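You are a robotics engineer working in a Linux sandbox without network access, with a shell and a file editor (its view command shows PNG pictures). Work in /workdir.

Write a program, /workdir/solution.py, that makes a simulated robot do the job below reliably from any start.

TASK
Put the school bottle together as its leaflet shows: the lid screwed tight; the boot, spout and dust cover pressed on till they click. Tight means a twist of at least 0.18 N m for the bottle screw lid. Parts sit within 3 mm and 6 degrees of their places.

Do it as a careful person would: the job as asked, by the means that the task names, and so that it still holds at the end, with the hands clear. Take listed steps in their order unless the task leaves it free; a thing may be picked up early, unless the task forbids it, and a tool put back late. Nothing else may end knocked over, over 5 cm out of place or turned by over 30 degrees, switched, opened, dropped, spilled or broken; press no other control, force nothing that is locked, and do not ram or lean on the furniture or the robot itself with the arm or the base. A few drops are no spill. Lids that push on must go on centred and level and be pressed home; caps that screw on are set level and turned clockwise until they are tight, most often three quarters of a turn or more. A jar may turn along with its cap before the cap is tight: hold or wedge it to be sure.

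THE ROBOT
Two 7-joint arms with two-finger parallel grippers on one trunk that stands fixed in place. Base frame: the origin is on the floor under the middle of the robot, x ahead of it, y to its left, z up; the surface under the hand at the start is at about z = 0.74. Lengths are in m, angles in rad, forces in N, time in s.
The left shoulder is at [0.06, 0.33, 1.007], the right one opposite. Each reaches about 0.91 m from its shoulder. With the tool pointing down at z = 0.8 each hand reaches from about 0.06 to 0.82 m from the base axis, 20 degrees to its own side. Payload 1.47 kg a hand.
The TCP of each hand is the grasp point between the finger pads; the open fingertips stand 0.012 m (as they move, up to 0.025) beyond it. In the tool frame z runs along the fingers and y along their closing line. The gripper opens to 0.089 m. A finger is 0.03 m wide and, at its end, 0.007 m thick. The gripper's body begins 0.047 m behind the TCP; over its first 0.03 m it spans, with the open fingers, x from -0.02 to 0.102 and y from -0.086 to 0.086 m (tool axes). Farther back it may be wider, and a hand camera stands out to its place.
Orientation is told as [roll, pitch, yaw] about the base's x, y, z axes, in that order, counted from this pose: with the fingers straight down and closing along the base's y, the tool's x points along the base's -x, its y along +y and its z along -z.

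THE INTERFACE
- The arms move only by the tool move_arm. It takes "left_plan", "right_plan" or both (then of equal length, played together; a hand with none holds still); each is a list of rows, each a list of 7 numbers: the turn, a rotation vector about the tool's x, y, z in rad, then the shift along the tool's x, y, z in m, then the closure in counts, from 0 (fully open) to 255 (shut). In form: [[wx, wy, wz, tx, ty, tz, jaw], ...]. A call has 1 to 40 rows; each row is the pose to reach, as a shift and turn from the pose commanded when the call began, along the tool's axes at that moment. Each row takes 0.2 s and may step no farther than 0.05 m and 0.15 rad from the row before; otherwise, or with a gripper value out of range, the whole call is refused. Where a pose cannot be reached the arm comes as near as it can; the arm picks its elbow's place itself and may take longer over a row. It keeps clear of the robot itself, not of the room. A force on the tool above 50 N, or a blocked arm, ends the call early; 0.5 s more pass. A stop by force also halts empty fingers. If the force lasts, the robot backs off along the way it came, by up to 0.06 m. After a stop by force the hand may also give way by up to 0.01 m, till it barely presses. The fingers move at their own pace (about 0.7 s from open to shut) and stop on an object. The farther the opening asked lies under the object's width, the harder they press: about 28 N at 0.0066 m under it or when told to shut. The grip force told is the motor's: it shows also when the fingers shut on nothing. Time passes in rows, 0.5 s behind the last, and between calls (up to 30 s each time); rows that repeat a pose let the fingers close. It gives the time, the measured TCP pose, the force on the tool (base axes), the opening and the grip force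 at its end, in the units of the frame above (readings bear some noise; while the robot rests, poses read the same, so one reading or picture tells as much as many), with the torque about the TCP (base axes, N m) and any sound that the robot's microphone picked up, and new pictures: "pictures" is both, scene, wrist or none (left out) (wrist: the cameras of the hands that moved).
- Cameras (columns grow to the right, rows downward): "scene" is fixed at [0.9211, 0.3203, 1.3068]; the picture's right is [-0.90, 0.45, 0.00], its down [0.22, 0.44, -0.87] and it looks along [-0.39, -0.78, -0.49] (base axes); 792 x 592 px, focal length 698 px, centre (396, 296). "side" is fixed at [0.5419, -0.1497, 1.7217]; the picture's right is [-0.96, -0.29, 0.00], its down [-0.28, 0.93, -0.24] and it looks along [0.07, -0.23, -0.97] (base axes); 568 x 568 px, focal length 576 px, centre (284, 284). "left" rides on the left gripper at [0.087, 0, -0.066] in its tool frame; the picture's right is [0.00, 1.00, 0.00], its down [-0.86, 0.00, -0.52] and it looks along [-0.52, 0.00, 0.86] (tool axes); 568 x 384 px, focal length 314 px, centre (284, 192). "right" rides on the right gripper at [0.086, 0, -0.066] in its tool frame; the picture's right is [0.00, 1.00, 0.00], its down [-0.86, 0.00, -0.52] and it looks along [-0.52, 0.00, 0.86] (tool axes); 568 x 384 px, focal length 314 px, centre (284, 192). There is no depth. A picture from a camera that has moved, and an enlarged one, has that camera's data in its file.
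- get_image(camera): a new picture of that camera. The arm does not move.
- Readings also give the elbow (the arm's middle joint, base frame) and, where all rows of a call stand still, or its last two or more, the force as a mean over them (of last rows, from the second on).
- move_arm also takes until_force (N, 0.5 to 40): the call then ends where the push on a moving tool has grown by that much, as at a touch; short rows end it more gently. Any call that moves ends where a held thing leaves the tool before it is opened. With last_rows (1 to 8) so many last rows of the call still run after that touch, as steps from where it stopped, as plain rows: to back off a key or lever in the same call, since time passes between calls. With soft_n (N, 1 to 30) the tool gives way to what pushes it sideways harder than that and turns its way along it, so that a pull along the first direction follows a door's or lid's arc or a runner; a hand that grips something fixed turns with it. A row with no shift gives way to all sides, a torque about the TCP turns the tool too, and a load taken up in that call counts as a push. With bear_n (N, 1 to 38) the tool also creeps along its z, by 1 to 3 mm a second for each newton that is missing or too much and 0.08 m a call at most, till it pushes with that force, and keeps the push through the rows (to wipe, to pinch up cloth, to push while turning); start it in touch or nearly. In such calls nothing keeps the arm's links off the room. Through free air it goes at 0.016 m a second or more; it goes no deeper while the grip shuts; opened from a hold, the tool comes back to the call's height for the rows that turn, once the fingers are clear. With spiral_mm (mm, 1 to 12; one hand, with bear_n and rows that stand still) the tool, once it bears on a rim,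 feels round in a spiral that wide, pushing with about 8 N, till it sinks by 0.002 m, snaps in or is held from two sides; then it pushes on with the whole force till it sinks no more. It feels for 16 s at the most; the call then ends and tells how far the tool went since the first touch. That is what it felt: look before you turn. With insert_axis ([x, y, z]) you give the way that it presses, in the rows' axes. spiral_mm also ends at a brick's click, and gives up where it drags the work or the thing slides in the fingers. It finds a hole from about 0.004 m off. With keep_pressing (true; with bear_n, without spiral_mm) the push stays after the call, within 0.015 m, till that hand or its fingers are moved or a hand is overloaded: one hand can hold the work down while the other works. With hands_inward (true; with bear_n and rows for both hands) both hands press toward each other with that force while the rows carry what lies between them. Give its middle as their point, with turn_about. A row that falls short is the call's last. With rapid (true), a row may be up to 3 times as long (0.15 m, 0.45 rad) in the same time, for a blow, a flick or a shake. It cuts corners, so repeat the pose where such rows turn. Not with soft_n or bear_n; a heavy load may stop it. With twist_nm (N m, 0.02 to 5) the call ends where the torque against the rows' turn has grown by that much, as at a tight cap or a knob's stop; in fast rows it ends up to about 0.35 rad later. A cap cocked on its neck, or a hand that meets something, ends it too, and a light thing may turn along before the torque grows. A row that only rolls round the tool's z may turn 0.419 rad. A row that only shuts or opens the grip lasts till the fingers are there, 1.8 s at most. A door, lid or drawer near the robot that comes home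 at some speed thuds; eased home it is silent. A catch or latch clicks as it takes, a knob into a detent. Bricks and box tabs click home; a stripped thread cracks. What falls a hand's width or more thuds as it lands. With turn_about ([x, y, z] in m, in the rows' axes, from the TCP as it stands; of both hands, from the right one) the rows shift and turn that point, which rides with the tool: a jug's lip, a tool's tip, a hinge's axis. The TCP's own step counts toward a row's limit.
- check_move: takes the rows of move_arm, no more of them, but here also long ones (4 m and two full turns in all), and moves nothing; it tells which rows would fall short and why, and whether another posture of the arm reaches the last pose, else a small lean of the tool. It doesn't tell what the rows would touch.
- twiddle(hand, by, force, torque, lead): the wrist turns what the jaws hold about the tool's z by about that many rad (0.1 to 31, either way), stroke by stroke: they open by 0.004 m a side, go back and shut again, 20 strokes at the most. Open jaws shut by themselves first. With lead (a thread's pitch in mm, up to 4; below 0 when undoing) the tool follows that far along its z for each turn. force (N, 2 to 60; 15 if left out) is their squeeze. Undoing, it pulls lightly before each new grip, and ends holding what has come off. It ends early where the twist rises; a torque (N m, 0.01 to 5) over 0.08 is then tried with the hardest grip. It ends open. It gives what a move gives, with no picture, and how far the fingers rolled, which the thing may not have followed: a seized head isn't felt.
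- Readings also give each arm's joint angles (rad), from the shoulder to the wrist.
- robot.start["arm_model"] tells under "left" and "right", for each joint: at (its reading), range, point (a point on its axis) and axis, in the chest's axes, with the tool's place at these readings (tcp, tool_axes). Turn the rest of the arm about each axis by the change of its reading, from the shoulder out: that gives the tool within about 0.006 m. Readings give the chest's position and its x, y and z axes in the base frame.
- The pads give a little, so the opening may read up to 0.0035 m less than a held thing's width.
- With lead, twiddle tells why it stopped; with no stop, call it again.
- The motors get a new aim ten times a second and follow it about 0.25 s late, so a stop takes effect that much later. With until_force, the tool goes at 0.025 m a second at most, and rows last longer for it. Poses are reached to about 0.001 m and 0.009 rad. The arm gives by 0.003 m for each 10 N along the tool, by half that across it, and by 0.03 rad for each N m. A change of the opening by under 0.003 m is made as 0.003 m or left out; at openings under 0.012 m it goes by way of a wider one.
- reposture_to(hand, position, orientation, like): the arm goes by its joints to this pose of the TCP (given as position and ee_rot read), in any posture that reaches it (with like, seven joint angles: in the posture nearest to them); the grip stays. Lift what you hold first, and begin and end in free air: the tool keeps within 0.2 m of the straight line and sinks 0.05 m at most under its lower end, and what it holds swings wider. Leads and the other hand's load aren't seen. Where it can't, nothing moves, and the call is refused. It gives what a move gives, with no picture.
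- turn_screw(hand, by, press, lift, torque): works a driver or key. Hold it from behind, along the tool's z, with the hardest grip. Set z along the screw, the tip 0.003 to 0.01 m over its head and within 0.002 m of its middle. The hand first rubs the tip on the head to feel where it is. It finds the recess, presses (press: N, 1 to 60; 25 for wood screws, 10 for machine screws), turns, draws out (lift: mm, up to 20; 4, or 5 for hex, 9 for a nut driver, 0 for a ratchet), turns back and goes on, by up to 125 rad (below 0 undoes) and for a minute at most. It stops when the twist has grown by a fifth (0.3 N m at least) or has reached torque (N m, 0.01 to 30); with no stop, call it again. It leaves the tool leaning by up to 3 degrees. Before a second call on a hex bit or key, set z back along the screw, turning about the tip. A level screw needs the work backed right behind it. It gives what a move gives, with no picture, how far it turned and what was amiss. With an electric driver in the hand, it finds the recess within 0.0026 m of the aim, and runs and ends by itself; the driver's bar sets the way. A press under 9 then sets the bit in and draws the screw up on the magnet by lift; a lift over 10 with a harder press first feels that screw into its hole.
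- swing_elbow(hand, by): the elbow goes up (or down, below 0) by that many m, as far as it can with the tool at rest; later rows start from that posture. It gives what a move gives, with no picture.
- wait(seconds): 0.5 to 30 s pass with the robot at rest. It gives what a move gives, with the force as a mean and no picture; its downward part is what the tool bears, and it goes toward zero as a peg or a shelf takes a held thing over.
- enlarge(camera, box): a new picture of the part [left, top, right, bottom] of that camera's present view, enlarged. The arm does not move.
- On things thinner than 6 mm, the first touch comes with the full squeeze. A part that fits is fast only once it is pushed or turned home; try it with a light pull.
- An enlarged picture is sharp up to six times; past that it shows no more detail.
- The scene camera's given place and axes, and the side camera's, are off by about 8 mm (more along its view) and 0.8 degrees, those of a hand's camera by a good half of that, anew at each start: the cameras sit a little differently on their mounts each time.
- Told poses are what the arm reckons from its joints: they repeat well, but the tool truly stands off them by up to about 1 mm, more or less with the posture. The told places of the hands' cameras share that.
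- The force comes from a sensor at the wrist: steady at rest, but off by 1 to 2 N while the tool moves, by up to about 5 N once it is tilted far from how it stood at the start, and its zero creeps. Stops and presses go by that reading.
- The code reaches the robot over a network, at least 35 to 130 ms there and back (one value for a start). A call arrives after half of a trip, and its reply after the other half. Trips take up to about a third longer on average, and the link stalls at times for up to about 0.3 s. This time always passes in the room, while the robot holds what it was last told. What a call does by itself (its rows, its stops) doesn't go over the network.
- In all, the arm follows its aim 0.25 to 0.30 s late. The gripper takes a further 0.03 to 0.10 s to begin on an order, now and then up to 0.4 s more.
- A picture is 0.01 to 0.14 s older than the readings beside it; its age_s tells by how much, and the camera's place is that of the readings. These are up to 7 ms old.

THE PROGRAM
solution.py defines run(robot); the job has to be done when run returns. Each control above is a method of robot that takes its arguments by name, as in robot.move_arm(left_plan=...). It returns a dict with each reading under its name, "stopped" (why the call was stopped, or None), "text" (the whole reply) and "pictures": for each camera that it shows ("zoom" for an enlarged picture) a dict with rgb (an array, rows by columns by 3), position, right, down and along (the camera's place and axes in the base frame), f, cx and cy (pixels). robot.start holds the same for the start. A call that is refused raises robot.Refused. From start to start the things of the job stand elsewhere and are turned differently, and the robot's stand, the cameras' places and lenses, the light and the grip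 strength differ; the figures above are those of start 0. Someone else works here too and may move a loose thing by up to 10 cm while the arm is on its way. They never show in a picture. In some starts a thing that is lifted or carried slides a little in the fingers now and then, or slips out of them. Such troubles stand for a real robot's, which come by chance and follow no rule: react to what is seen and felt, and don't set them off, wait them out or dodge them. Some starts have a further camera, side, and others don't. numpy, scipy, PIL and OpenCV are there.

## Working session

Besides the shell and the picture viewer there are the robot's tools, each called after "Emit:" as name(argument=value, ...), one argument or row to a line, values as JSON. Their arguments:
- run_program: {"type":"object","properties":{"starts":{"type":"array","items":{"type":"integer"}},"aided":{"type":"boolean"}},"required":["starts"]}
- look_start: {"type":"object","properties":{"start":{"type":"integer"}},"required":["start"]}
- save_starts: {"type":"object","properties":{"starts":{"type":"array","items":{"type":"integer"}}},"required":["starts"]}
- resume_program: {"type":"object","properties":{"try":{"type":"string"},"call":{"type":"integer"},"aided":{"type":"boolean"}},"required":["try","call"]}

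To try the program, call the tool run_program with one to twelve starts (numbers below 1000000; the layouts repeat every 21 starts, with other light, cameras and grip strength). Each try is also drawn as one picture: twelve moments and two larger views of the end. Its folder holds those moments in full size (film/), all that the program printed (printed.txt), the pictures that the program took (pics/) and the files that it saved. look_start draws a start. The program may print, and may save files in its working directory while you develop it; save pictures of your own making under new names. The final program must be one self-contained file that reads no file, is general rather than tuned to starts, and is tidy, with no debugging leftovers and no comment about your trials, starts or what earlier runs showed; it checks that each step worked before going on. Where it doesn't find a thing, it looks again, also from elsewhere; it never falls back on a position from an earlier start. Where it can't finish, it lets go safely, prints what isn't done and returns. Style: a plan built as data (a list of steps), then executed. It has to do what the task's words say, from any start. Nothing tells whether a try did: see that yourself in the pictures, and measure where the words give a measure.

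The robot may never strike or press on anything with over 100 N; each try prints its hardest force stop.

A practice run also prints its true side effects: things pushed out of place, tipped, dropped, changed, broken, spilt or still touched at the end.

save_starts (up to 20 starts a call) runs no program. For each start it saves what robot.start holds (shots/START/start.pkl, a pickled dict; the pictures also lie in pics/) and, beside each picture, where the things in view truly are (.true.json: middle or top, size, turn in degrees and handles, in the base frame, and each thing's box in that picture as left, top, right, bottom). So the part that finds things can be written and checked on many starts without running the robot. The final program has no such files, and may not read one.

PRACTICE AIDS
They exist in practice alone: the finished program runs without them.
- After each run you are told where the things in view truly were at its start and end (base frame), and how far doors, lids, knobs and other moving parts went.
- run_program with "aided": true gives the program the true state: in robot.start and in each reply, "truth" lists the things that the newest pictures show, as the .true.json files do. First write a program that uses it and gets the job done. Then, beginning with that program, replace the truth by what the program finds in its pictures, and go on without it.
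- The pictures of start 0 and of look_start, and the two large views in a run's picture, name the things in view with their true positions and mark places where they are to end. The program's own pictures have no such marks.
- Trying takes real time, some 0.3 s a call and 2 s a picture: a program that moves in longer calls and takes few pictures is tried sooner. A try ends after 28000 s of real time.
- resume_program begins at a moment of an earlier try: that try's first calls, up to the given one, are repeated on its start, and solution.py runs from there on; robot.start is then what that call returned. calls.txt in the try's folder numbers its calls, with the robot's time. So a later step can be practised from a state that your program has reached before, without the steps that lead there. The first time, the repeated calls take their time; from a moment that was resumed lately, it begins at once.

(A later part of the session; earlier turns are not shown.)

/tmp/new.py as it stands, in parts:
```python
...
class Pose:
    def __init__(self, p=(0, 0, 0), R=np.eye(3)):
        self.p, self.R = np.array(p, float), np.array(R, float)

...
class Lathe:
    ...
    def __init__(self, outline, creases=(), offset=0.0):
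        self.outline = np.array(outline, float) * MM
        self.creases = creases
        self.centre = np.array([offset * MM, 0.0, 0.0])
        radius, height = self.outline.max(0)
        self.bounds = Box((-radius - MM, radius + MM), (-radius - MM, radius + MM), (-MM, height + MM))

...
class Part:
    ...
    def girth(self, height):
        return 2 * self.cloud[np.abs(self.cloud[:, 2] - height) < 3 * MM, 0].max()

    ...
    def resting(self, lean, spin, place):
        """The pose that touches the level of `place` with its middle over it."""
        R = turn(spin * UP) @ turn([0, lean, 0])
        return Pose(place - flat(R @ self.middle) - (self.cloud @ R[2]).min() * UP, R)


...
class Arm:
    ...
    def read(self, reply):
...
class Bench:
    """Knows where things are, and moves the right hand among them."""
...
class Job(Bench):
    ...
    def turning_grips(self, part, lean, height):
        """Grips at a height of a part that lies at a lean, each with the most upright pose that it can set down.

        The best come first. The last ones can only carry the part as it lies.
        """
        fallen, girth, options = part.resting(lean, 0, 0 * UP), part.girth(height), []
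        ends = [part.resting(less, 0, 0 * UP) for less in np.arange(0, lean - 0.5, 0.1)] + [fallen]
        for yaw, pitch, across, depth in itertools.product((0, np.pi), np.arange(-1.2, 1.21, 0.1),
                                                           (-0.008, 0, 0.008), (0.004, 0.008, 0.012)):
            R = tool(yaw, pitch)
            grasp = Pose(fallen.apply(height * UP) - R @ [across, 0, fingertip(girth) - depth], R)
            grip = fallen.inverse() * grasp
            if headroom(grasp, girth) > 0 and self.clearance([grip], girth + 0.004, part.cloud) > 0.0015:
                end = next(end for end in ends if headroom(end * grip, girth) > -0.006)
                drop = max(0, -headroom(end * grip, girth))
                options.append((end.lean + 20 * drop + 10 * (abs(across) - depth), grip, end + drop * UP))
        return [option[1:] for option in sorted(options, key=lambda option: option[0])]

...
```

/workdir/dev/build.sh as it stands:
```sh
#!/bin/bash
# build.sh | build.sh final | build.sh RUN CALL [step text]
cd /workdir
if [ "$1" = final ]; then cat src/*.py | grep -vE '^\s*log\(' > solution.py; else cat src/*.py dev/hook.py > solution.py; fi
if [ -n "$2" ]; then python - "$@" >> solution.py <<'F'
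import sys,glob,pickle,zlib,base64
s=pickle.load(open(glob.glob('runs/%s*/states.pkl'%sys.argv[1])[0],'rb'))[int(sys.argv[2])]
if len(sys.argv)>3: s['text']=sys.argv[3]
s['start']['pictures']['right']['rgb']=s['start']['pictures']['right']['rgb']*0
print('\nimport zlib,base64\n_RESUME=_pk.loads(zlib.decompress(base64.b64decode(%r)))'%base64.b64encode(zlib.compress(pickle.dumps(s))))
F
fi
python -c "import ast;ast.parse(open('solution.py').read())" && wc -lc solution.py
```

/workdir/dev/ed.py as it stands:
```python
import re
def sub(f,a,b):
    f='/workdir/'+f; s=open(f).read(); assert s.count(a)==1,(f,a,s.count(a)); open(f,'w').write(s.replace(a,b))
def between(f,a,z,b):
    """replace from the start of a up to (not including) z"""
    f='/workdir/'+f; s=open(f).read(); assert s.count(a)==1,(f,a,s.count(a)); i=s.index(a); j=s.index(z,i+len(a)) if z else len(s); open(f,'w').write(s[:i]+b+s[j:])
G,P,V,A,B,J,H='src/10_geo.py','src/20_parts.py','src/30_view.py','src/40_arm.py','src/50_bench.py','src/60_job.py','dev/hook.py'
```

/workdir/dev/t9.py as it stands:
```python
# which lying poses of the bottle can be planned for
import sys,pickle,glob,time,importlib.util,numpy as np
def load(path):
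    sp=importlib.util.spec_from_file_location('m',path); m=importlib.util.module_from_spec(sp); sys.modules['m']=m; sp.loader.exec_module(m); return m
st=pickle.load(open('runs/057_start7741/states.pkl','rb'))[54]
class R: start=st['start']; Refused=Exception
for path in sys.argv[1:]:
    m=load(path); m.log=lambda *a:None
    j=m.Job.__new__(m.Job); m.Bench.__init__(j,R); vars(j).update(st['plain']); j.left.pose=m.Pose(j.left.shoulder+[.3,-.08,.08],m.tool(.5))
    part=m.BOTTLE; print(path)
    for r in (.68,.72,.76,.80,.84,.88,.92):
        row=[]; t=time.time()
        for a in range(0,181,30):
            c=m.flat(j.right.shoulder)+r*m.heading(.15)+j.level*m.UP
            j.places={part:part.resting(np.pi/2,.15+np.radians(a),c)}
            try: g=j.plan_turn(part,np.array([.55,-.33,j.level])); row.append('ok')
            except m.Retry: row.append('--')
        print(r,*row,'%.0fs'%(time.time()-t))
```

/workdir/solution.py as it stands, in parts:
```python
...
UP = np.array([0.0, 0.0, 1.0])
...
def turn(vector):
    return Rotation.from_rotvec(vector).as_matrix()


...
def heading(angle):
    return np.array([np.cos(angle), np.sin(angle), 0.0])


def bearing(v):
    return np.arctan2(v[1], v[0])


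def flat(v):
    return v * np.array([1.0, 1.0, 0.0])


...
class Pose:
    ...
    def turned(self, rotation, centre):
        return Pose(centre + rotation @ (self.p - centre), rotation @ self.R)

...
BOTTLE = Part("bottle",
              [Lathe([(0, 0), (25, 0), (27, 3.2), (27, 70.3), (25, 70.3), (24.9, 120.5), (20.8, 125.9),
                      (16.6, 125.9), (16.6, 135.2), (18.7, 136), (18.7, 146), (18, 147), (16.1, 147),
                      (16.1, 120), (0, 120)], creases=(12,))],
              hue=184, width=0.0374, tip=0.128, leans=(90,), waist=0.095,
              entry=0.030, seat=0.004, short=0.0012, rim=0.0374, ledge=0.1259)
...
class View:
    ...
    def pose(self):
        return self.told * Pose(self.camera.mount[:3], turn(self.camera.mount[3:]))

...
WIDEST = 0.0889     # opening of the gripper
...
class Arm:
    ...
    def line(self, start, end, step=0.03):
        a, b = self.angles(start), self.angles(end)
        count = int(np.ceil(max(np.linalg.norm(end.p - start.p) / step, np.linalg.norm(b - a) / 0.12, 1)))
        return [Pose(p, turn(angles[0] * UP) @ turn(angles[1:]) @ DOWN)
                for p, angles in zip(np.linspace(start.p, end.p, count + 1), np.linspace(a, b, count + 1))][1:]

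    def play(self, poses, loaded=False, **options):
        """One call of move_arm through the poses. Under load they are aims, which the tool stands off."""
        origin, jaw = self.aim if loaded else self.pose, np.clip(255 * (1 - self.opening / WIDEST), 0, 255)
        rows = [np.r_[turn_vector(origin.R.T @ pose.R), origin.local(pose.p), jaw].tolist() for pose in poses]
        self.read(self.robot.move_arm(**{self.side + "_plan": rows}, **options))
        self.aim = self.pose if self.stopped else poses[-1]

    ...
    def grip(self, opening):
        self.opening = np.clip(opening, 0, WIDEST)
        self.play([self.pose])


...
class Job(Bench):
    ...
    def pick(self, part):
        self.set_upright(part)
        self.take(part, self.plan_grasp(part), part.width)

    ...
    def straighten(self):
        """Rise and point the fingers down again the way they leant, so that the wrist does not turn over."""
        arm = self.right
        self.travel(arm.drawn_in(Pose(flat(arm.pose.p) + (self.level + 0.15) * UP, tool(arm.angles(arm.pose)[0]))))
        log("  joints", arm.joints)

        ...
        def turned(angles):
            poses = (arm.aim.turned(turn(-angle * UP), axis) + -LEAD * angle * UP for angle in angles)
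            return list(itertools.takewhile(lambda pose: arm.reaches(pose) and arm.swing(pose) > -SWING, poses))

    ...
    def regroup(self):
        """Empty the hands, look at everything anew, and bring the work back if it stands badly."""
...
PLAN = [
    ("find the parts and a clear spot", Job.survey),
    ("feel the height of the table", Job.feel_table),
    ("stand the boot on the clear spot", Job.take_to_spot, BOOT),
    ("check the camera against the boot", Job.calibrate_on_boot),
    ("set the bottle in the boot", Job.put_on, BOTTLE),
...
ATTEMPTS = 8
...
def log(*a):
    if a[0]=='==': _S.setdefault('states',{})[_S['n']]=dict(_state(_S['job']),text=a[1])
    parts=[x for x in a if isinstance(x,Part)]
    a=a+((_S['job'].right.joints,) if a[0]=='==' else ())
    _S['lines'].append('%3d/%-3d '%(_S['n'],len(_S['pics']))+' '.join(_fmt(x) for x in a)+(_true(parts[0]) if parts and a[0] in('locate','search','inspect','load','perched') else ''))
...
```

```bash
cd /workdir; grep -vE "search (boot|grip|carry|fruit|lid|dust|spout)|either|pushed|  press" runs/059_start7741/log.txt | cut -c1-220 | head -50
```

```text
  1/0   == set the bottle in the boot [-0.34 0.96 1.01 0.91 -0.79 1.28 0.07]
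  1/0   grasp bottle 0.20 [-0.00 0.30 0.00] 0.30
  5/1     seen bottle 0.0938
  5/1   RETRY the bottle is not where it was
 20/5   search bottle [842.5 -226.5 766.6] lean 90.0 0.61
 24/6   perched bottle 0
 38/11    lies 90/22:0.50 90/-150:0.21 90/7:0.28 89/-174:0.18 89/-27:0.12 89/-90:0.12 89/93:0.17 90/144:0.12
 38/11  search bottle [844.0 -225.9 766.6] lean 90.0 22.93 0.50
 38/11  turn bottle 90.00 57.30 0.0250 0 [3.5 -0.0 0.6 0.0] 0.26 [1.55 -0.00 1.17 0.00] -1.67 [-8.0 -0.0 14.0]
 44/13  locate bottle [842.3 -227.1 766.6] lean 90.0 0.97 0.77
 49/15  locate bottle [842.1 -226.9 766.6] lean 90.0 0.98 0.72
 53/15  closed bottle 0.0535 28.10 [-0.30 -0.90 -0.20] [-0.33 1.37 0.92 0.96 -1.10 0.60 0.18]
 56/15    joints [-0.27 1.08 0.96 0.90 -0.82 1.47 0.10]
 60/15  stand [-0.05 0.46 0.22] 0.0535 [0.09 1.00 0.53 1.48 -1.28 1.83 2.62]
 65/15    joints [-0.72 0.58 1.08 1.83 -0.58 1.09 2.17]
 80/21    lies 90/-87:0.66 90/87:0.21 89/60:0.09 90/118:0.10 90/-116:0.08 0/-64:0.14 90/-62:0.09 89/172:0.10
 80/21  search bottle [583.6 -280.1 766.6] lean 90.0 -87.60 0.66
 80/21  turn bottle 90.00 0.0000 0.0950 0 [4.8 -0.0 0.7 0.0] 1.71 [4.4 0.0 -0.9 0.0] 1.55 [-0.0 0.0 10.6]
 85/23  locate bottle [583.7 -279.8 766.6] lean 90.0 1.00 0.70
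 90/25  locate bottle [583.8 -279.5 766.6] lean 90.0 0.97 0.72
 94/25  closed bottle 0.0495 28.00 [-1.00 -1.50 0.60] [-1.35 1.51 1.40 1.74 -0.83 1.21 -1.42]
 97/25    joints [-1.22 0.99 1.50 1.84 -1.01 1.37 -1.06]
101/25  stand [-0.13 -0.71 -0.27] 0.0488 [-0.89 0.73 1.17 2.07 -1.26 1.73 -0.43]
104/25    joints [-1.57 0.94 1.69 2.19 -0.98 1.30 -0.72]
107/25  untwisted [-1.07 -0.66 0.64 2.14 0.37 1.56 2.60]
122/31    lies 0/-44:0.93 89/-88:0.14 89/150:0.13 89/-4:0.13 89/55:0.12 89/176:0.09 89/28:0.10 89/121:0.08
122/31  search bottle [479.5 -448.5 739.6] -44.00 0.93
122/31  grasp bottle 2.00 [0.00 0.00 0.00] 0.0001
127/33  locate bottle [479.4 -448.4 739.6] 0.91 0.90
132/35  locate bottle [479.7 -448.7 739.6] 0.91 0.93
134/35  closed bottle 0.0375 27.90 [0.10 -0.50 0.10] [-1.11 -0.03 0.83 2.29 0.02 0.85 -2.02]
136/35     ! stopped in row 2 (right hand): the held thing left the tool; the commanded pose is now the measured one [-1.16 -0.15 0.85 2.19 0.13 1.05 -2.10]
137/35  RETRY the bottle has slipped out of the fingers
153/39  search bottle [544.2 -226.5 766.6] lean 90.0 0.67
157/40  perched bottle 0
172/46    lies 90/-16:0.60 90/-16:0.60 90/168:0.22 89/156:0.17 90/123:0.08 0/179:0.10 90/-55:0.08 89/-117:0.08
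172/46  search bottle [544.1 -227.4 766.6] lean 90.0 -16.69 0.60
172/46  turn bottle 90.00 5.73 0.0950 0 [2.85 -0.00 -0.30 0.00] -0.42 [1.48 -0.00 1.17 0.00] -1.59 [-0.0 0.0 10.6]
177/48  locate bottle [545.0 -227.2 766.6] lean 90.0 0.97 0.50
182/50  locate bottle [547.0 -228.3 766.6] lean 90.0 0.85 0.33
186/50  closed bottle 0.0493 28.00 [0.20 -0.60 -0.10] [-2.47 -1.13 2.13 1.27 0.94 1.54 -0.07]
189/50    joints [-2.13 -0.88 1.90 1.61 0.86 1.30 -0.08]
192/50  stand [0.18 -1.00 2.51] 0.0485 [-1.86 -1.71 1.64 1.69 0.55 1.25 1.50]
196/50    joints [-2.02 -0.96 1.67 1.82 0.99 1.35 1.07]
199/50  untwisted [-1.06 -0.66 0.63 2.14 0.37 1.56 2.60]
214/56    lies 0/-64:0.95 89/-173:0.12 89/-53:0.11 90/-121:0.08 89/154:0.07 90/7:0.12 89/-148:0.07 90/32:0.07
214/56  search bottle [591.2 -371.1 739.6] -64.85 0.95
214/56  grasp bottle 2.00 [0.00 0.00 0.00] 0.0001
219/58  locate bottle [591.2 -371.3 739.6] 0.86 0.97
224/60  locate bottle [591.3 -371.1 739.6] 0.86 0.91
```

```bash
cd /workdir; cat > dev/topple.py <<'F'

def _topple(job):
    arm=job.right
    foot=job.places[BOTTLE].p
    a=np.radians([90,60,110,75,100,45][int(abs(job.robot.start['pictures']['scene']['position'][0])*1e4)%6])
    job.pick(BOTTLE)
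    d=heading(bearing(foot-arm.shoulder)+a)
    log('topple',np.degrees(a),np.linalg.norm(flat(foot-arm.shoulder)))
    arm.play(arm.line(arm.pose,arm.pose.turned(turn(0.42*np.cross(UP,d)),foot+0.012*UP),0.01))
    arm.held=None; arm.grip(WIDEST)
    job.robot.wait(seconds=3)
    arm.play(arm.line(arm.pose,arm.pose+-0.05*arm.pose.axis))
    job.straighten(); job.regroup()
PLAN[2:]=[('topple',_topple),('stand up',Job.set_upright,BOTTLE)]; ATTEMPTS=3
F
dev/build.sh; cat dev/topple.py >> solution.py
```

```text
 1744 88021 solution.py
```

Emit:
run_program(
  starts=[0,8,9,13,3],
)

```text
start 0: the program ran to its end; ended at 525 s after 158 calls; force stops 0; side effects: none; picture: runs/060_start0/film.png
truly, at the start (base frame, m): bottle boot middle [0.628, -0.436, 0.755], turned -120.0 degrees; grip band middle [0.656, -0.562, 0.751], turned -36.0 degrees; carry loop middle [0.463, -0.378, 0.744], turned -85.0 degrees; fruit basket insert middle [0.731, -0.411, 0.771], turned -61.0 degrees; school bottle middle [0.835, -0.219, 0.813], turned -171.0 degrees; bottle screw lid middle [0.542, -0.491, 0.755], turned -123.0 degrees; drinking spout middle [0.631, -0.238, 0.752], turned -135.0 degrees; dust cover middle [0.677, -0.321, 0.757], turned -164.0 degrees; green felt marker middle [0.302, -0.588, 0.748], turned -41.0 degrees; pink felt marker middle [0.338, -0.624, 0.748], turned -48.0 degrees; red felt marker middle [0.383, -0.668, 0.748], turned -43.0 degrees; purple marker cap middle [0.194, -0.648, 0.759], turned -45.0 degrees; yellow marker cap middle [0.238, -0.691, 0.759], turned -45.0 degrees; blue felt marker middle [0.419, -0.705, 0.748], turned -49.0 degrees; red marker cap middle [0.154, -0.687, 0.759], turned -45.0 degrees;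 pink marker cap middle [0.198, -0.731, 0.759], turned -45.0 degrees
truly, at the end (base frame, m): bottle boot middle [0.628, -0.436, 0.755], turned -120.0 degrees; grip band middle [0.656, -0.562, 0.751], turned -36.0 degrees; carry loop middle [0.463, -0.378, 0.744], turned -85.0 degrees; fruit basket insert middle [0.731, -0.411, 0.771], turned -61.0 degrees; school bottle middle [0.835, -0.219, 0.813], turned -169.0 degrees; bottle screw lid middle [0.542, -0.491, 0.755], turned -123.0 degrees; drinking spout middle [0.631, -0.238, 0.752], turned -135.0 degrees; dust cover middle [0.677, -0.321, 0.757], turned -164.0 degrees; school bottle leaflet middle [0.925, -0.529, 0.873], turned -129.0 degrees; packed supply bin middle [0.673, 0.43, 0.906], turned -51.0 degrees; backpack middle [0.632, 0.379, 0.796], turned 135.0 degrees
topple: the bottle is not where it was
done

start 8: the program ran to its end; ended at 327 s after 149 calls; force stops 0; side effects: none; picture: runs/060_start8/film.png
truly, at the start (base frame, m): bottle boot middle [0.626, -0.382, 0.755], turned -126.0 degrees; grip band middle [0.625, -0.564, 0.751], turned -64.0 degrees; carry loop middle [0.43, -0.38, 0.744], turned -137.0 degrees; fruit basket insert middle [0.777, -0.405, 0.771], turned -72.0 degrees; school bottle middle [0.764, -0.208, 0.813], turned -154.0 degrees; bottle screw lid middle [0.667, -0.461, 0.755], turned -125.0 degrees; drinking spout middle [0.781, -0.289, 0.752], turned -113.0 degrees; dust cover middle [0.71, -0.325, 0.757], turned -122.0 degrees; green felt marker middle [0.302, -0.588, 0.748], turned -41.0 degrees; pink felt marker middle [0.338, -0.624, 0.748], turned -48.0 degrees; red felt marker middle [0.383, -0.668, 0.748], turned -43.0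 degrees; blue felt marker middle [0.419, -0.705, 0.748], turned -49.0 degrees; yellow marker cap middle [0.238, -0.691, 0.759], turned -45.0 degrees; purple marker cap middle [0.194, -0.648, 0.759], turned -45.0 degrees
truly, at the end (base frame, m): bottle boot middle [0.626, -0.382, 0.755], turned -126.0 degrees; grip band middle [0.625, -0.564, 0.751], turned -64.0 degrees; carry loop middle [0.43, -0.38, 0.744], turned -137.0 degrees; fruit basket insert middle [0.777, -0.405, 0.771], turned -72.0 degrees; school bottle middle [0.551, -0.467, 0.813], turned 90.0 degrees; bottle screw lid middle [0.667, -0.461, 0.755], turned -125.0 degrees; drinking spout middle [0.781, -0.289, 0.752], turned -113.0 degrees; dust cover middle [0.71, -0.325, 0.757], turned -122.0 degrees; pink felt marker middle [0.338, -0.624, 0.748], turned -48.0 degrees; red felt marker middle [0.381, -0.672, 0.748], turned -46.0 degrees; blue felt marker middle [0.419, -0.705, 0.748], turned -49.0 degrees; green felt marker middle [0.302, -0.588, 0.748], turned -41.0 degrees; marker box middle [0.643, 0.388, 0.923], turned -51.0 degrees; yellow marker cap middle [0.238, -0.691, 0.759], turned -45.0 degrees; purple marker cap middle [0.194, -0.648, 0.759], turned -45.0 degrees; school bottle leaflet middle [0.894, -0.561, 0.873], turned -124.0 degrees
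done

start 9: the program ran to its end; ended at 274 s after 119 calls; force stops 0; side effects: none; picture: runs/060_start9/film.png
truly, at the start (base frame, m): bottle boot middle [0.662, -0.44, 0.755], turned -125.0 degrees; grip band middle [0.606, -0.56, 0.751], turned -53.0 degrees; carry loop middle [0.541, -0.381, 0.744], turned -136.0 degrees; fruit basket insert middle [0.778, -0.398, 0.771], turned -71.0 degrees; school bottle middle [0.81, -0.205, 0.813], turned -152.0 degrees; bottle screw lid middle [0.513, -0.481, 0.755], turned -125.0 degrees; drinking spout middle [0.59, -0.258, 0.752], turned -106.0 degrees; dust cover middle [0.631, -0.303, 0.757], turned -148.0 degrees; green felt marker middle [0.302, -0.588, 0.748], turned -41.0 degrees; pink felt marker middle [0.338, -0.624, 0.748], turned -48.0 degrees; purple marker cap middle [0.194, -0.648, 0.759], turned -45.0 degrees; red felt marker middle [0.383, -0.668, 0.748], turned -43.0 degrees; yellow marker cap middle [0.238, -0.691, 0.759], turned -45.0 degrees; red marker cap middle [0.154, -0.687, 0.759], turned -45.0 degrees; blue felt marker middle [0.419, -0.705, 0.748], turned -49.0 degrees; pink marker cap middle [0.198, -0.731, 0.759], turned -45.0 degrees
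truly, at the end (base frame, m): bottle boot middle [0.662, -0.44, 0.755], turned -125.0 degrees; grip band middle [0.606, -0.56, 0.751], turned -53.0 degrees; carry loop middle [0.541, -0.381, 0.744], turned -136.0 degrees; fruit basket insert middle [0.778, -0.398, 0.771], turned -71.0 degrees; school bottle middle [0.431, -0.472, 0.813], turned -29.0 degrees; bottle screw lid middle [0.513, -0.481, 0.755], turned -125.0 degrees; drinking spout middle [0.59, -0.258, 0.752], turned -106.0 degrees; dust cover middle [0.631, -0.303, 0.757], turned -148.0 degrees; green felt marker middle [0.302, -0.588, 0.748], turned -41.0 degrees; pink felt marker middle [0.338, -0.624, 0.748], turned -48.0 degrees; red felt marker middle [0.383, -0.668, 0.748], turned -43.0 degrees; blue felt marker middle [0.419, -0.705, 0.748], turned -49.0 degrees; purple marker cap middle [0.194, -0.648, 0.759], turned -45.0 degrees; red marker cap middle [0.154, -0.687, 0.759], turned -45.0 degrees; pink marker cap middle [0.198, -0.731, 0.759], turned -45.0 degrees; packed supply bin middle [0.673, 0.43, 0.906], turned -51.0 degrees
done

start 13: the program ran to its end; ended at 276 s after 117 calls; force stops 0; side effects: none; picture: runs/060_start13/film.png
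truly, at the start (base frame, m): bottle boot middle [0.627, -0.39, 0.755], turned -149.0 degrees; grip band middle [0.525, -0.532, 0.751], turned -40.0 degrees; carry loop middle [0.496, -0.372, 0.744], turned -129.0 degrees; fruit basket insert middle [0.679, -0.339, 0.771], turned -39.0 degrees; school bottle middle [0.817, -0.241, 0.813], turned -101.0 degrees; bottle screw lid middle [0.56, -0.444, 0.755], turned -155.0 degrees; drinking spout middle [0.741, -0.313, 0.752], turned -139.0 degrees; dust cover middle [0.589, -0.252, 0.757], turned -148.0 degrees; green felt marker middle [0.302, -0.588, 0.748], turned -41.0 degrees; pink felt marker middle [0.338, -0.624, 0.748], turned -48.0 degrees; red felt marker middle [0.383, -0.668, 0.748], turned -43.0 degrees; yellow marker cap middle [0.238, -0.691, 0.759], turned -45.0 degrees; blue felt marker middle [0.419, -0.705, 0.748], turned -49.0 degrees; pink marker cap middle [0.198, -0.731, 0.759], turned -45.0 degrees
truly, at the end (base frame, m): bottle boot middle [0.627, -0.39, 0.755], turned -149.0 degrees; grip band middle [0.525, -0.532, 0.751], turned -40.0 degrees; carry loop middle [0.496, -0.372, 0.744], turned -129.0 degrees; fruit basket insert middle [0.679, -0.339, 0.771], turned -39.0 degrees; school bottle middle [0.451, -0.459, 0.813], turned 14.0 degrees; bottle screw lid middle [0.56, -0.444, 0.755], turned -155.0 degrees; drinking spout middle [0.741, -0.313, 0.752], turned -139.0 degrees; dust cover middle [0.589, -0.252, 0.757], turned -148.0 degrees; green felt marker middle [0.302, -0.588, 0.748], turned -41.0 degrees; pink felt marker middle [0.338, -0.624, 0.748], turned -48.0 degrees; red felt marker middle [0.383, -0.668, 0.748], turned -43.0 degrees; blue felt marker middle [0.419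, -0.705, 0.748], turned -49.0 degrees; purple marker cap middle [0.194, -0.648, 0.759], turned -45.0 degrees; yellow marker cap middle [0.238, -0.691, 0.759], turned -45.0 degrees; red marker cap middle [0.154, -0.687, 0.759], turned -45.0 degrees; pink marker cap middle [0.198, -0.731, 0.759], turned -45.0 degrees
done

start 3: the program ran to its end; ended at 262 s after 110 calls; force stops 0; side effects: none; picture: runs/060_start3/film.png
truly, at the start (base frame, m): bottle boot middle [0.701, -0.393, 0.755], turned -102.0 degrees; grip band middle [0.569, -0.544, 0.751], turned -15.0 degrees; carry loop middle [0.463, -0.422, 0.744], turned -127.0 degrees; fruit basket insert middle [0.773, -0.277, 0.771], turned -55.0 degrees; school bottle middle [0.864, -0.217, 0.813], turned -163.0 degrees; bottle screw lid middle [0.613, -0.429, 0.755], turned -139.0 degrees; drinking spout middle [0.697, -0.247, 0.752], turned -122.0 degrees; dust cover middle [0.508, -0.314, 0.757], turned -152.0 degrees; green felt marker middle [0.302, -0.588, 0.748], turned -41.0 degrees; pink felt marker middle [0.338, -0.624, 0.748], turned -48.0 degrees; red felt marker middle [0.382, -0.669, 0.748], turned -43.0 degrees; blue felt marker middle [0.419, -0.705, 0.748], turned -49.0 degrees; yellow marker cap middle [0.238, -0.692, 0.759], turned -45.0 degrees; purple marker cap middle [0.194, -0.648, 0.759], turned -45.0 degrees; pink marker cap middle [0.198, -0.731, 0.759], turned -45.0 degrees; red marker cap middle [0.154, -0.687, 0.759], turned -45.0 degrees
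truly, at the end (base frame, m): bottle boot middle [0.701, -0.393, 0.755], turned -102.0 degrees; grip band middle [0.569, -0.544, 0.751], turned -15.0 degrees; carry loop middle [0.463, -0.422, 0.744], turned -127.0 degrees; fruit basket insert middle [0.773, -0.277, 0.771], turned -55.0 degrees; school bottle middle [0.619, -0.307, 0.814], turned 6.0 degrees; bottle screw lid middle [0.613, -0.429, 0.755], turned -139.0 degrees; drinking spout middle [0.697, -0.247, 0.752], turned -122.0 degrees; dust cover middle [0.508, -0.314, 0.757], turned -152.0 degrees; packed supply bin middle [0.673, 0.43, 0.906], turned -51.0 degrees; school bottle leaflet middle [0.866, -0.6, 0.873], turned -131.0 degrees; backpack middle [0.632, 0.379, 0.796], turned 135.0 degrees; green felt marker middle [0.302, -0.588, 0.748], turned -41.0 degrees
done
```

```bash
cd /workdir; for s in 0 8 9 13 3; do echo "-- $s"; grep -E "topple|turn |search bottle|RETRY|!|closed|stand " runs/060_start$s/log.txt | cut -c1-170 | head -16; done
```

```text
-- 0
 17/4   search bottle [838.9 -215.2 740.0] 0.47
 24/6   search bottle [839.9 -216.4 740.0] 0.43
 32/8   search bottle [839.9 -216.4 740.0] 0.43
 37/8   == topple [-0.74 0.47 0.83 2.04 -0.48 0.83 2.74]
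 43/10  RETRY the bottle is not where it was
 59/14  search bottle [838.7 -215.5 739.8] 0.46
 66/16  search bottle [839.9 -217.0 739.8] 0.45
 74/18  search bottle [839.9 -217.0 739.8] 0.45
 89/24  search bottle [837.8 -218.1 739.8] -43.54 0.69
104/28  closed bottle 0.0374 28.10 [0.30 0.20 -0.10] [-0.36 1.20 1.09 0.92 -0.93 1.03 -0.13]
105/28  topple 60.00 0.79
106/28     ! right hand out of reach, approached as far as the arm can: row 3 (row 3: the arm is stretched; short by 0.007 m and 0.052 rad) [0.02 1.32 0.96 0.33 -0.91 1.3
127/32  search bottle [838.7 -215.3 739.8] 0.48
135/34  search bottle [839.8 -216.7 739.8] 0.43
142/36  search bottle [839.8 -216.7 739.8] 0.43
142/36  == stand up [-1.23 0.26 0.78 1.53 -0.19 1.43 1.12]
-- 8
 13/4   search bottle [762.6 -205.6 740.0] 0.85
 19/4   == topple [-0.87 0.56 0.99 2.04 -0.62 0.88 1.23]
 30/8   closed bottle 0.0364 28.10 [0.40 0.20 -0.20] [-0.17 0.94 0.61 1.01 -0.45 1.18 2.76]
 31/8   topple 90.00 0.71
 52/12  search bottle [777.9 -158.9 766.6] lean 90.0 0.71
 52/12  == stand up [-0.46 0.65 1.09 1.18 -0.57 1.62 -0.90]
 67/18  search bottle [779.5 -161.6 766.6] lean 90.0 92.06 0.56
 67/18  turn bottle 90.00 28.65 0.0950 -0.25 [1.62 -0.25 -0.10 0.00] -1.87 [4.3 -0.0 -1.2 0.0] 1.57 [0.0 0.0 10.6]
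 81/22  closed bottle 0.0492 28.00 [0.70 0.40 -0.40] [0.09 1.15 0.48 0.98 -0.54 0.85 2.09]
 88/22  stand [0.10 0.49 -2.72] 0.0492 [-0.68 0.71 0.88 2.04 -1.26 1.87 -0.35]
112/28  search bottle [442.4 -471.9 766.6] lean 90.0 -103.73 0.56
112/28  turn bottle 90.00 0.0000 0.0950 0 [4.5 -0.0 0.4 0.0] 1.92 [4.8 0.0 -1.2 0.0] 1.95 [-0.0 0.0 10.6]
123/32  closed bottle 0.0492 28.20 [0.80 -0.30 -0.30] [-0.95 0.32 0.22 2.25 0.41 0.79 -2.32]
129/32  stand [-0.01 0.09 1.63] 0.0492 [-0.32 0.54 0.53 2.10 -1.48 1.46 -0.56]
149/38  search bottle [550.0 -466.9 739.6] -59.39 0.82
-- 9
 14/4   search bottle [808.4 -202.3 740.0] 0.77
 21/4   == topple [-2.34 0.28 2.07 2.65 -0.40 0.67 2.69]
 37/8   closed bottle 0.0367 27.80 [0.20 -0.20 0.20] [-2.66 -1.03 2.53 0.89 0.45 1.06 0.26]
 38/8   topple 110.00 0.76
 46/8      ! right hand out of reach, approached as far as the arm can: row 4 (row 4: the arm is stretched; short by 0.019 m and 0.0 rad) [-2.76 -1.09 2.56 0.34 0.52 1.75
 47/8      ! right hand out of reach, approached as far as the arm can: row 1 (row 1: the arm is stretched; short by 0.021 m and 0.0 rad) [-2.75 -1.07 2.56 0.37 0.51 1.74
 61/12  search bottle [768.8 -168.0 767.0] lean 90.0 0.76
 61/12  == stand up [-0.54 0.81 1.39 1.16 -0.81 1.72 -0.79]
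 76/18  search bottle [768.9 -171.2 767.0] lean 90.0 116.52 0.55
 76/18  turn bottle 90.00 0.0000 0.0950 -0.25 [1.97 -0.26 0.49 0.00] -1.53 [4.4 0.0 -1.1 0.0] 1.55 [-0.0 0.0 10.6]
 89/22  closed bottle 0.0488 27.70 [0.20 0.00 -0.50] [0.07 1.05 0.67 1.28 -1.31 1.10 2.31]
 97/22  stand [0.20 0.08 2.48] 0.0488 [-0.93 0.89 1.25 2.13 -1.34 2.04 -0.26]
119/28  search bottle [430.1 -470.7 740.0] -74.03 0.71
-- 13
 14/4   search bottle [817.2 -238.7 740.0] 0.83
 21/4   == topple [-2.41 0.31 2.09 2.67 -0.44 0.68 2.73]
 33/8   closed bottle 0.0372 28.20 [-0.60 0.20 -0.10] [-2.70 -1.03 2.48 0.91 0.56 1.05 0.01]
 34/8   topple 110.00 0.76
 42/8      ! right hand out of reach, approached as far as the arm can: row 4 (row 4: the arm is stretched; short by 0.019 m and 0.0 rad) [-2.79 -1.08 2.49 0.39 0.58 1.73
 43/8      ! right hand out of reach, approached as far as the arm can: row 1 (row 1: the arm is stretched; short by 0.018 m and 0.0 rad) [-2.79 -1.07 2.49 0.37 0.57 1.75
 57/12  search bottle [779.3 -200.6 766.5] lean 90.0 0.72
 57/12  == stand up [-0.54 0.81 1.38 1.16 -0.81 1.72 -0.80]
 73/18  search bottle [778.9 -202.4 766.5] lean 90.0 123.05 0.56
 73/18  turn bottle 90.00 0.0000 0.0950 0 [2.15 -0.00 0.70 0.00] -1.30 [4.4 -0.0 -0.9 0.0] 1.55 [0.0 0.0 10.6]
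 87/22  closed bottle 0.0497 27.90 [-0.60 0.30 0.30] [0.18 1.10 0.57 1.15 -1.30 1.29 2.05]
 95/22  stand [0.03 -0.01 -0.27] 0.0491 [-1.03 0.78 1.29 2.16 -1.28 1.79 -0.37]
117/28  search bottle [451.0 -458.2 739.5] -3.65 0.88
-- 3
 13/4   search bottle [865.5 -217.1 740.0] 0.81
 19/4   == topple [-0.57 0.65 0.89 1.86 -0.62 0.94 1.60]
 30/8   closed bottle 0.0376 28.40 [0.50 -0.40 0.10] [-0.12 1.12 0.72 0.86 -1.07 0.94 0.86]
 31/8   topple 100.00 0.81
 52/12  search bottle [833.4 -167.7 766.2] lean 90.0 0.59
 52/12  == stand up [-0.53 0.74 1.28 1.18 -0.72 1.68 -0.83]
 67/18  search bottle [833.2 -169.0 766.2] lean 90.0 115.34 0.65
 67/18  turn bottle 90.00 0.0000 0.0950 -0.50 [1.91 -0.51 0.37 0.00] -1.57 [4.7 0.0 -1.2 0.0] 1.54 [0.0 0.0 18.6]
 81/22  closed bottle 0.0492 27.90 [0.20 0.00 0.20] [0.08 1.07 0.52 1.22 -1.32 0.75 2.40]
 88/22  stand [-0.58 0.56 1.72] 0.0492 [-0.06 1.01 0.78 1.45 -1.48 1.98 -0.63]
110/28  search bottle [619.9 -307.1 739.2] 13.23 0.72
```

```bash
cd /workdir; cat > dev/t10.py <<'F'
import sys,pickle,numpy as np
exec(open('dev/t9.py').read().split('for path')[0])
m=load(sys.argv[1]); m.log=lambda *a:None
j=m.Job.__new__(m.Job); m.Bench.__init__(j,R)
for part in m.PARTS:
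    for l in part.leans:
        g=j.turning_grips(part,np.radians(l),part.waist)
        print(part.name,l,'tip %.2f'%np.arctan2(part.girth(0),part.height),len(g),dict(zip(*[x.tolist() for x in np.unique(np.round([e.lean for _,e in g],1),return_counts=True)])))
F
python dev/t10.py /tmp/new.py | cut -c1-260
```

```text
boot 90 tip 1.12 354 {0.0: 47, 0.1: 23, 0.2: 29, 0.3: 22, 0.4: 21, 0.5: 20, 0.6: 20, 0.7: 18, 0.8: 20, 0.9: 19, 1.0: 18, 1.6: 97}
boot 180 tip 1.12 174 {1.3: 3, 1.4: 6, 1.5: 5, 1.6: 8, 1.7: 9, 1.8: 10, 1.9: 12, 2.0: 14, 2.1: 15, 2.2: 14, 2.3: 13, 2.4: 14, 2.5: 11, 2.6: 8, 3.1: 32}
bottle 90 tip 0.33 181 {0.0: 65, 0.1: 14, 0.2: 12, 0.3: 12, 0.4: 12, 0.5: 12, 0.6: 12, 0.7: 12, 0.8: 12, 0.9: 10, 1.0: 4, 1.6: 4}
grip band 90 tip 1.21 352 {0.0: 28, 0.1: 27, 0.2: 26, 0.3: 28, 0.4: 26, 0.5: 22, 0.6: 21, 0.7: 19, 0.8: 20, 0.9: 18, 1.0: 18, 1.6: 99}
fruit basket 86 tip 0.43 199 {0.0: 26, 0.1: 12, 0.2: 14, 0.3: 15, 0.4: 14, 0.5: 16, 0.6: 15, 0.7: 14, 0.8: 15, 0.9: 12, 1.0: 12, 1.5: 34}
fruit basket 180 tip 0.43 364 {1.2: 7, 1.3: 17, 1.4: 14, 1.5: 12, 1.6: 22, 1.7: 24, 1.8: 21, 1.9: 20, 2.0: 20, 2.1: 20, 2.2: 18, 2.3: 19, 2.4: 18, 2.5: 19, 2.6: 18, 3.1: 95}
lid 90 tip 1.02 318 {0.0: 14, 0.1: 20, 0.2: 22, 0.3: 28, 0.4: 27, 0.5: 23, 0.6: 22, 0.7: 20, 0.8: 21, 0.9: 18, 1.0: 19, 1.6: 84}
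lid 142 tip 1.02 264 {0.6: 2, 0.7: 10, 0.8: 12, 0.9: 15, 1.0: 13, 1.1: 15, 1.2: 15, 1.3: 17, 1.4: 17, 1.5: 17, 1.6: 16, 1.7: 18, 1.8: 19, 1.9: 14, 2.5: 64}
lid 180 tip 1.02 264 {1.2: 1, 1.3: 6, 1.4: 11, 1.5: 11, 1.6: 13, 1.7: 13, 1.8: 15, 1.9: 15, 2.0: 17, 2.1: 17, 2.2: 17, 2.3: 16, 2.4: 16, 2.5: 14, 2.6: 19, 3.1: 63}
dust cover 90 tip 0.84 254 {0.0: 21, 0.1: 19, 0.2: 17, 0.3: 18, 0.4: 19, 0.5: 17, 0.6: 19, 0.7: 18, 0.8: 17, 0.9: 15, 1.0: 15, 1.6: 59}
dust cover 180 tip 0.84 216 {1.3: 1, 1.4: 6, 1.5: 8, 1.6: 7, 1.7: 12, 1.8: 12, 1.9: 15, 2.0: 18, 2.1: 17, 2.2: 16, 2.3: 16, 2.4: 15, 2.5: 15, 2.6: 12, 3.1: 46}
spout 90 tip 0.81 104 {0.1: 2, 0.2: 3, 0.3: 5, 0.4: 6, 0.5: 8, 0.6: 8, 0.7: 14, 0.8: 11, 0.9: 12, 1.0: 9, 1.6: 26}
spout 109 tip 0.81 124 {0.3: 1, 0.4: 3, 0.5: 7, 0.6: 4, 0.7: 10, 0.8: 8, 0.9: 13, 1.0: 10, 1.1: 11, 1.2: 11, 1.3: 8, 1.4: 10, 1.9: 28}
spout 180 tip 0.81 210 {1.4: 2, 1.5: 1, 1.6: 3, 1.7: 6, 1.8: 9, 1.9: 10, 2.0: 16, 2.1: 14, 2.2: 20, 2.3: 21, 2.4: 22, 2.5: 18, 2.6: 17, 3.1: 51}
```

```bash
cd /workdir/dev; python - <<'F'
from ed import *
sub(J,'''        ends = [part.resting(less, 0, 0 * UP) for less in np.arange(0, lean - 0.5, 0.1)] + [fallen]
''','''        tipping = lean - 0.5 if lean > 2 else 0.9 * np.arctan2(part.girth(0), part.height)
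        ends = [part.resting(less, 0, 0 * UP) for less in np.arange(0, tipping, 0.1)] + [fallen]
''')
F
cd ..; cat src/*.py | grep -vE '^\s*log\(' > /tmp/new.py; python dev/t9.py /tmp/new.py; sed -n '/== topple/,+22p' runs/060_start0/log.txt | cut -c1-130 | head -12; cat src/30_view.py | sed -n '1,175p'
```

```text
/tmp/new.py
0.68 ok ok ok ok ok ok ok 4s
0.72 ok ok ok ok ok ok ok 4s
0.76 ok ok ok ok ok ok ok 4s
0.8 ok ok ok ok ok ok ok 4s
0.84 ok ok ok -- ok ok ok 6s
0.88 ok ok -- -- -- ok ok 8s
0.92 -- -- -- -- -- -- -- 9s
 37/8   == topple [-0.74 0.47 0.83 2.04 -0.48 0.83 2.74]
 37/8   grasp bottle -0.20 [0.00 0.42 0.00] 0.44
 42/9     seen bottle 0.32
 43/10  locate bottle [834.4 -217.8 739.8] 0.30 0.32
 43/10  RETRY the bottle is not where it was
 59/14  search boot None 0.0000
 59/14  search bottle [838.7 -215.5 739.8] 0.46
 59/14  search grip band [660.3 -564.0 739.8] 0.43
 59/14  search carry loop [64.1 302.5 739.8] 0.24
 59/14  search fruit basket None 0.0000
 59/14  search lid [757.8 461.5 739.8] 0.39
 59/14  search dust cover [619.2 -439.5 739.8] 0.24
# ---------------------------------------------------------------- pictures

# How far a fit may shift (m) and turn (rad) a part.
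ON_TABLE = (0.01, 0.01, 1e-5, 1e-4, 1e-4, 0.3)
ON_BOTTLE = (0.005, 0.005, 0.005, 0.1, 0.1, 0.3)
STILL_IN_HAND = (0.0003, 0.001, 1e-5, 0.01, 1e-4, 0.1)
SLID_IN_HAND = (0.005, 0.001, 0.005, 0.02, 0.2, 0.2)


def chroma(logs):
    r, g, b = np.moveaxis(logs, -1, 0)
    return r - (g + b) / 2 + 0.866j * (g - b)


class Camera:
    """What is learnt about a camera: how it sits on its mount, and its colour cast."""
    WOOD = 0.21 + 0.10j

    def __init__(self, name):
        self.name, self.mount, self.cast = name, np.zeros(6), 0j

    def balance(self, views):
        """Take the cast from the table, which fills most of the views."""
        colours = np.concatenate([chroma(np.log(view.smooth[::4, ::4] + 8)).ravel() for view in views])
        usual = self.WOOD
        for radius in (0.2, 0.15, 0.12):
            near = colours[np.abs(colours - usual) < radius]
            usual = near.mean() if len(near) else usual
        self.cast = usual - self.WOOD


class View:
    """A picture with its camera's place, and the bodies that ride in front of the camera."""

    def __init__(self, picture, camera, screens=()):
        self.rgb = np.asarray(picture["rgb"])
        self.smooth = cv2.GaussianBlur(self.rgb.astype(np.float32), (0, 0), 0.8)
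        self.told = Pose(picture["position"], np.array([picture[k] for k in ("right", "down", "along")]).T)
        self.f, self.centre = picture["f"], np.array([picture["cx"], picture["cy"]]) - 0.5
        self.size = np.array(self.rgb.shape[1::-1])
        self.camera, self.screens, self.colours = camera, list(screens), {}

    @property
    def pose(self):
        return self.told * Pose(self.camera.mount[:3], turn(self.camera.mount[3:]))

    def project(self, points):
        q = self.pose.local(points)
        return self.centre + self.f * q[..., :2] / np.maximum(q[..., 2:], 1e-4)

    def rays(self, pixels):
        xy = (np.atleast_2d(pixels) - self.centre) / self.f
        return np.c_[xy, np.ones(len(xy))] @ self.pose.R.T

    def on_level(self, pixels, z):
        eye, rays = self.pose.p, self.rays(pixels)
        return eye + rays * ((z - eye[2]) / np.minimum(rays[:, 2:], -1e-3))

    def scale(self, point):
        """Pixels per metre at a point."""
        return self.f / max(self.pose.local(point)[2], 0.01)

    def contains(self, pixels, margin=0):
        return np.all((pixels >= margin) & (pixels <= self.size - 1 - margin), axis=-1)

    def sees(self, points, screens=()):
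        eye = self.pose.p
        return self.contains(self.project(points), 2) & (first_hit([*self.screens, *screens], eye, points - eye) > 0.99)

    @cached_property
    def tones(self):
        """The hue (degrees) and saturation of each pixel."""
        colour = chroma(np.log(self.smooth + 8)) - self.camera.cast
        return np.angle(colour, deg=True), np.abs(colour)

    @cached_property
    def wood(self):
        hue, saturation = self.tones
        return (hue > -10) & (hue < 55) & (saturation > 0.06) & (self.smooth.max(2) > 45)

    @cached_property
    def table(self):
        return self.wood & (self.tones[1] < 0.48)

    @cached_property
    def against_table(self):
        """How much brighter, warmer and yellower each pixel is than the table around it."""
        logs = np.log(self.smooth + 8)
        usual = np.median(logs[self.table] if self.table.any() else logs.reshape(-1, 3), axis=0)
        small = cv2.resize(np.where(self.table[..., None], logs, usual), None, fx=0.25, fy=0.25)
        ground = cv2.medianBlur((small * 45).astype(np.uint8), 21).astype(np.float32) / 45
        r, g, b = (logs - cv2.resize(ground, tuple(self.size))).transpose(2, 0, 1)
        return g, r - b, g - b

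    @cached_property
    def glare(self):
        """How much each pixel looks like a face that the light has bleached."""
        return (ramp(self.against_table[0], 0.15, 0.3) * ramp(self.tones[1], 0.4, 0.25)).astype(np.float32)

    def colour(self, part):
        """How much each pixel has the colour of the part, from 0 to 1."""
        if part not in self.colours:
            hue, saturation = self.tones
            bright, warm, yellow = self.against_table
            if part.hue is None:
                like = ramp(0.15 * bright - warm, 0.1, 0.2) * ramp(saturation, 0.22, 0.14) * ramp(bright, -0.9, -0.6)
            else:
                like = ramp(np.abs(np.degrees(wrap(np.radians(hue - part.hue)))), 26, 14) * ramp(saturation, 0.06, 0.16)
                if 0 < part.hue < 90:
                    clipped = ramp(self.smooth[..., 0], 240, 250) * ramp(np.abs(hue - 52), 22, 14)
                    like = np.maximum(like * ramp(bright + 1.1 * warm, 0.18, 0.36),
                                      clipped * ramp(yellow, 0.03, 0.07) * ramp(bright, 0.03, 0.1))
            self.colours[part] = like.astype(np.float32)
        return self.colours[part]


def match(view, part, pose, reach, screens=()):
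    """Slide the part's silhouette over its colour: best shift in px, score and the share in sight."""
    eye, middle = view.pose.p, pose.apply(part.middle)
    corners = view.project(pose.apply(part.cloud))
    low, high = corners.min(0), corners.max(0)
    if np.any(high < 0) or np.any(low > view.size) or np.any(high - low > 3 * view.size):
        return np.zeros(2), 0.0, 0.0
    cell = max(1.0, np.sqrt(np.prod(high - low)) / 36)
    slack = 1 + int(reach * view.scale(middle) / cell)
    grid = np.stack(np.meshgrid(*(np.arange(a - (slack + 4) * cell, b + (slack + 5) * cell, cell)
                                  for a, b in zip(low, high))), -1)
    core = grid[slack:-slack, slack:-slack]
    depths = np.array([first_hit([(member.solids, pose * place)], eye, view.rays(core.reshape(-1, 2)))
                       for member, place in part.members.items()]).reshape(-1, *core.shape[:2])
    inside = np.isfinite(depths.min(0)).astype(np.float32)
    around = cv2.dilate(inside, cv2.getStructuringElement(cv2.MORPH_ELLIPSE, (7, 7))) - inside
    depth = first_hit([*view.screens, *screens], eye, view.rays(grid.reshape(-1, 2))).reshape(grid.shape[:2])
    clear = (view.contains(grid) & (depth > view.pose.local(middle)[2])).astype(np.float32)

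    def sampled(image):
        return clear * cv2.remap(image, grid.astype(np.float32), None, cv2.INTER_LINEAR)

    def mean(images, masks):
        total = sum(cv2.matchTemplate(image, mask, cv2.TM_CCORR) for image, mask in zip(images, masks))
        return total / max(np.sum(masks), 1)

    masks = [inside * (depths.argmin(0) == k) for k in range(len(depths))]
    likes = [sampled(view.colour(member)) for member in part.members]
    glares = np.maximum(likes, 0.8 * sampled(view.glare))
    share = mean([clear], [inside])
    filled = np.minimum(mean(glares, masks), 5 * mean(likes, masks)) / np.maximum(share, 0.4)
    score = filled - mean([glares.max(0)], [around]) / np.maximum(mean([clear], [around]), 0.4)
    row, column = np.unravel_index(score.argmax(), score.shape)
    return (np.array([column, row]) - slack) * cell, score[row, column], share[row, column]


def slide_to_match(view, part, pose, reach, screens=()):
    """Shift a pose on the level until its silhouette covers the part's colour."""
    score = 0.0
    for span in (reach, reach / 3):
        middle = pose.apply(part.middle)
        shift, score, _ = match(view, part, pose, span, screens)
        pose = pose + (view.on_level(view.project(middle) + shift, middle[2])[0] - middle)
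    return pose, score


def coverage(view, part, pose, screens=(), least=0.15):
    """The share of what should show of a part that has its colour; None if less than `least` of it is in sight."""
    eye, facing, likes, glares = view.pose.p, 0, [], []
    for member, place in part.members.items():
        points = (pose * place).apply(member.cloud)
        points = points[first_hit([(part.solids, pose)], eye, points - eye) > 0.99]
        column, row = view.project(points[view.sees(points, screens)]).round().astype(int).T
        facing += len(points)
        likes.extend(view.colour(member)[row, column])
        glares.extend(view.glare[row, column])
    if len(likes) <= least * facing:
        return None
    return min(np.maximum(likes, glares).mean(), 5 * np.mean(likes))
```

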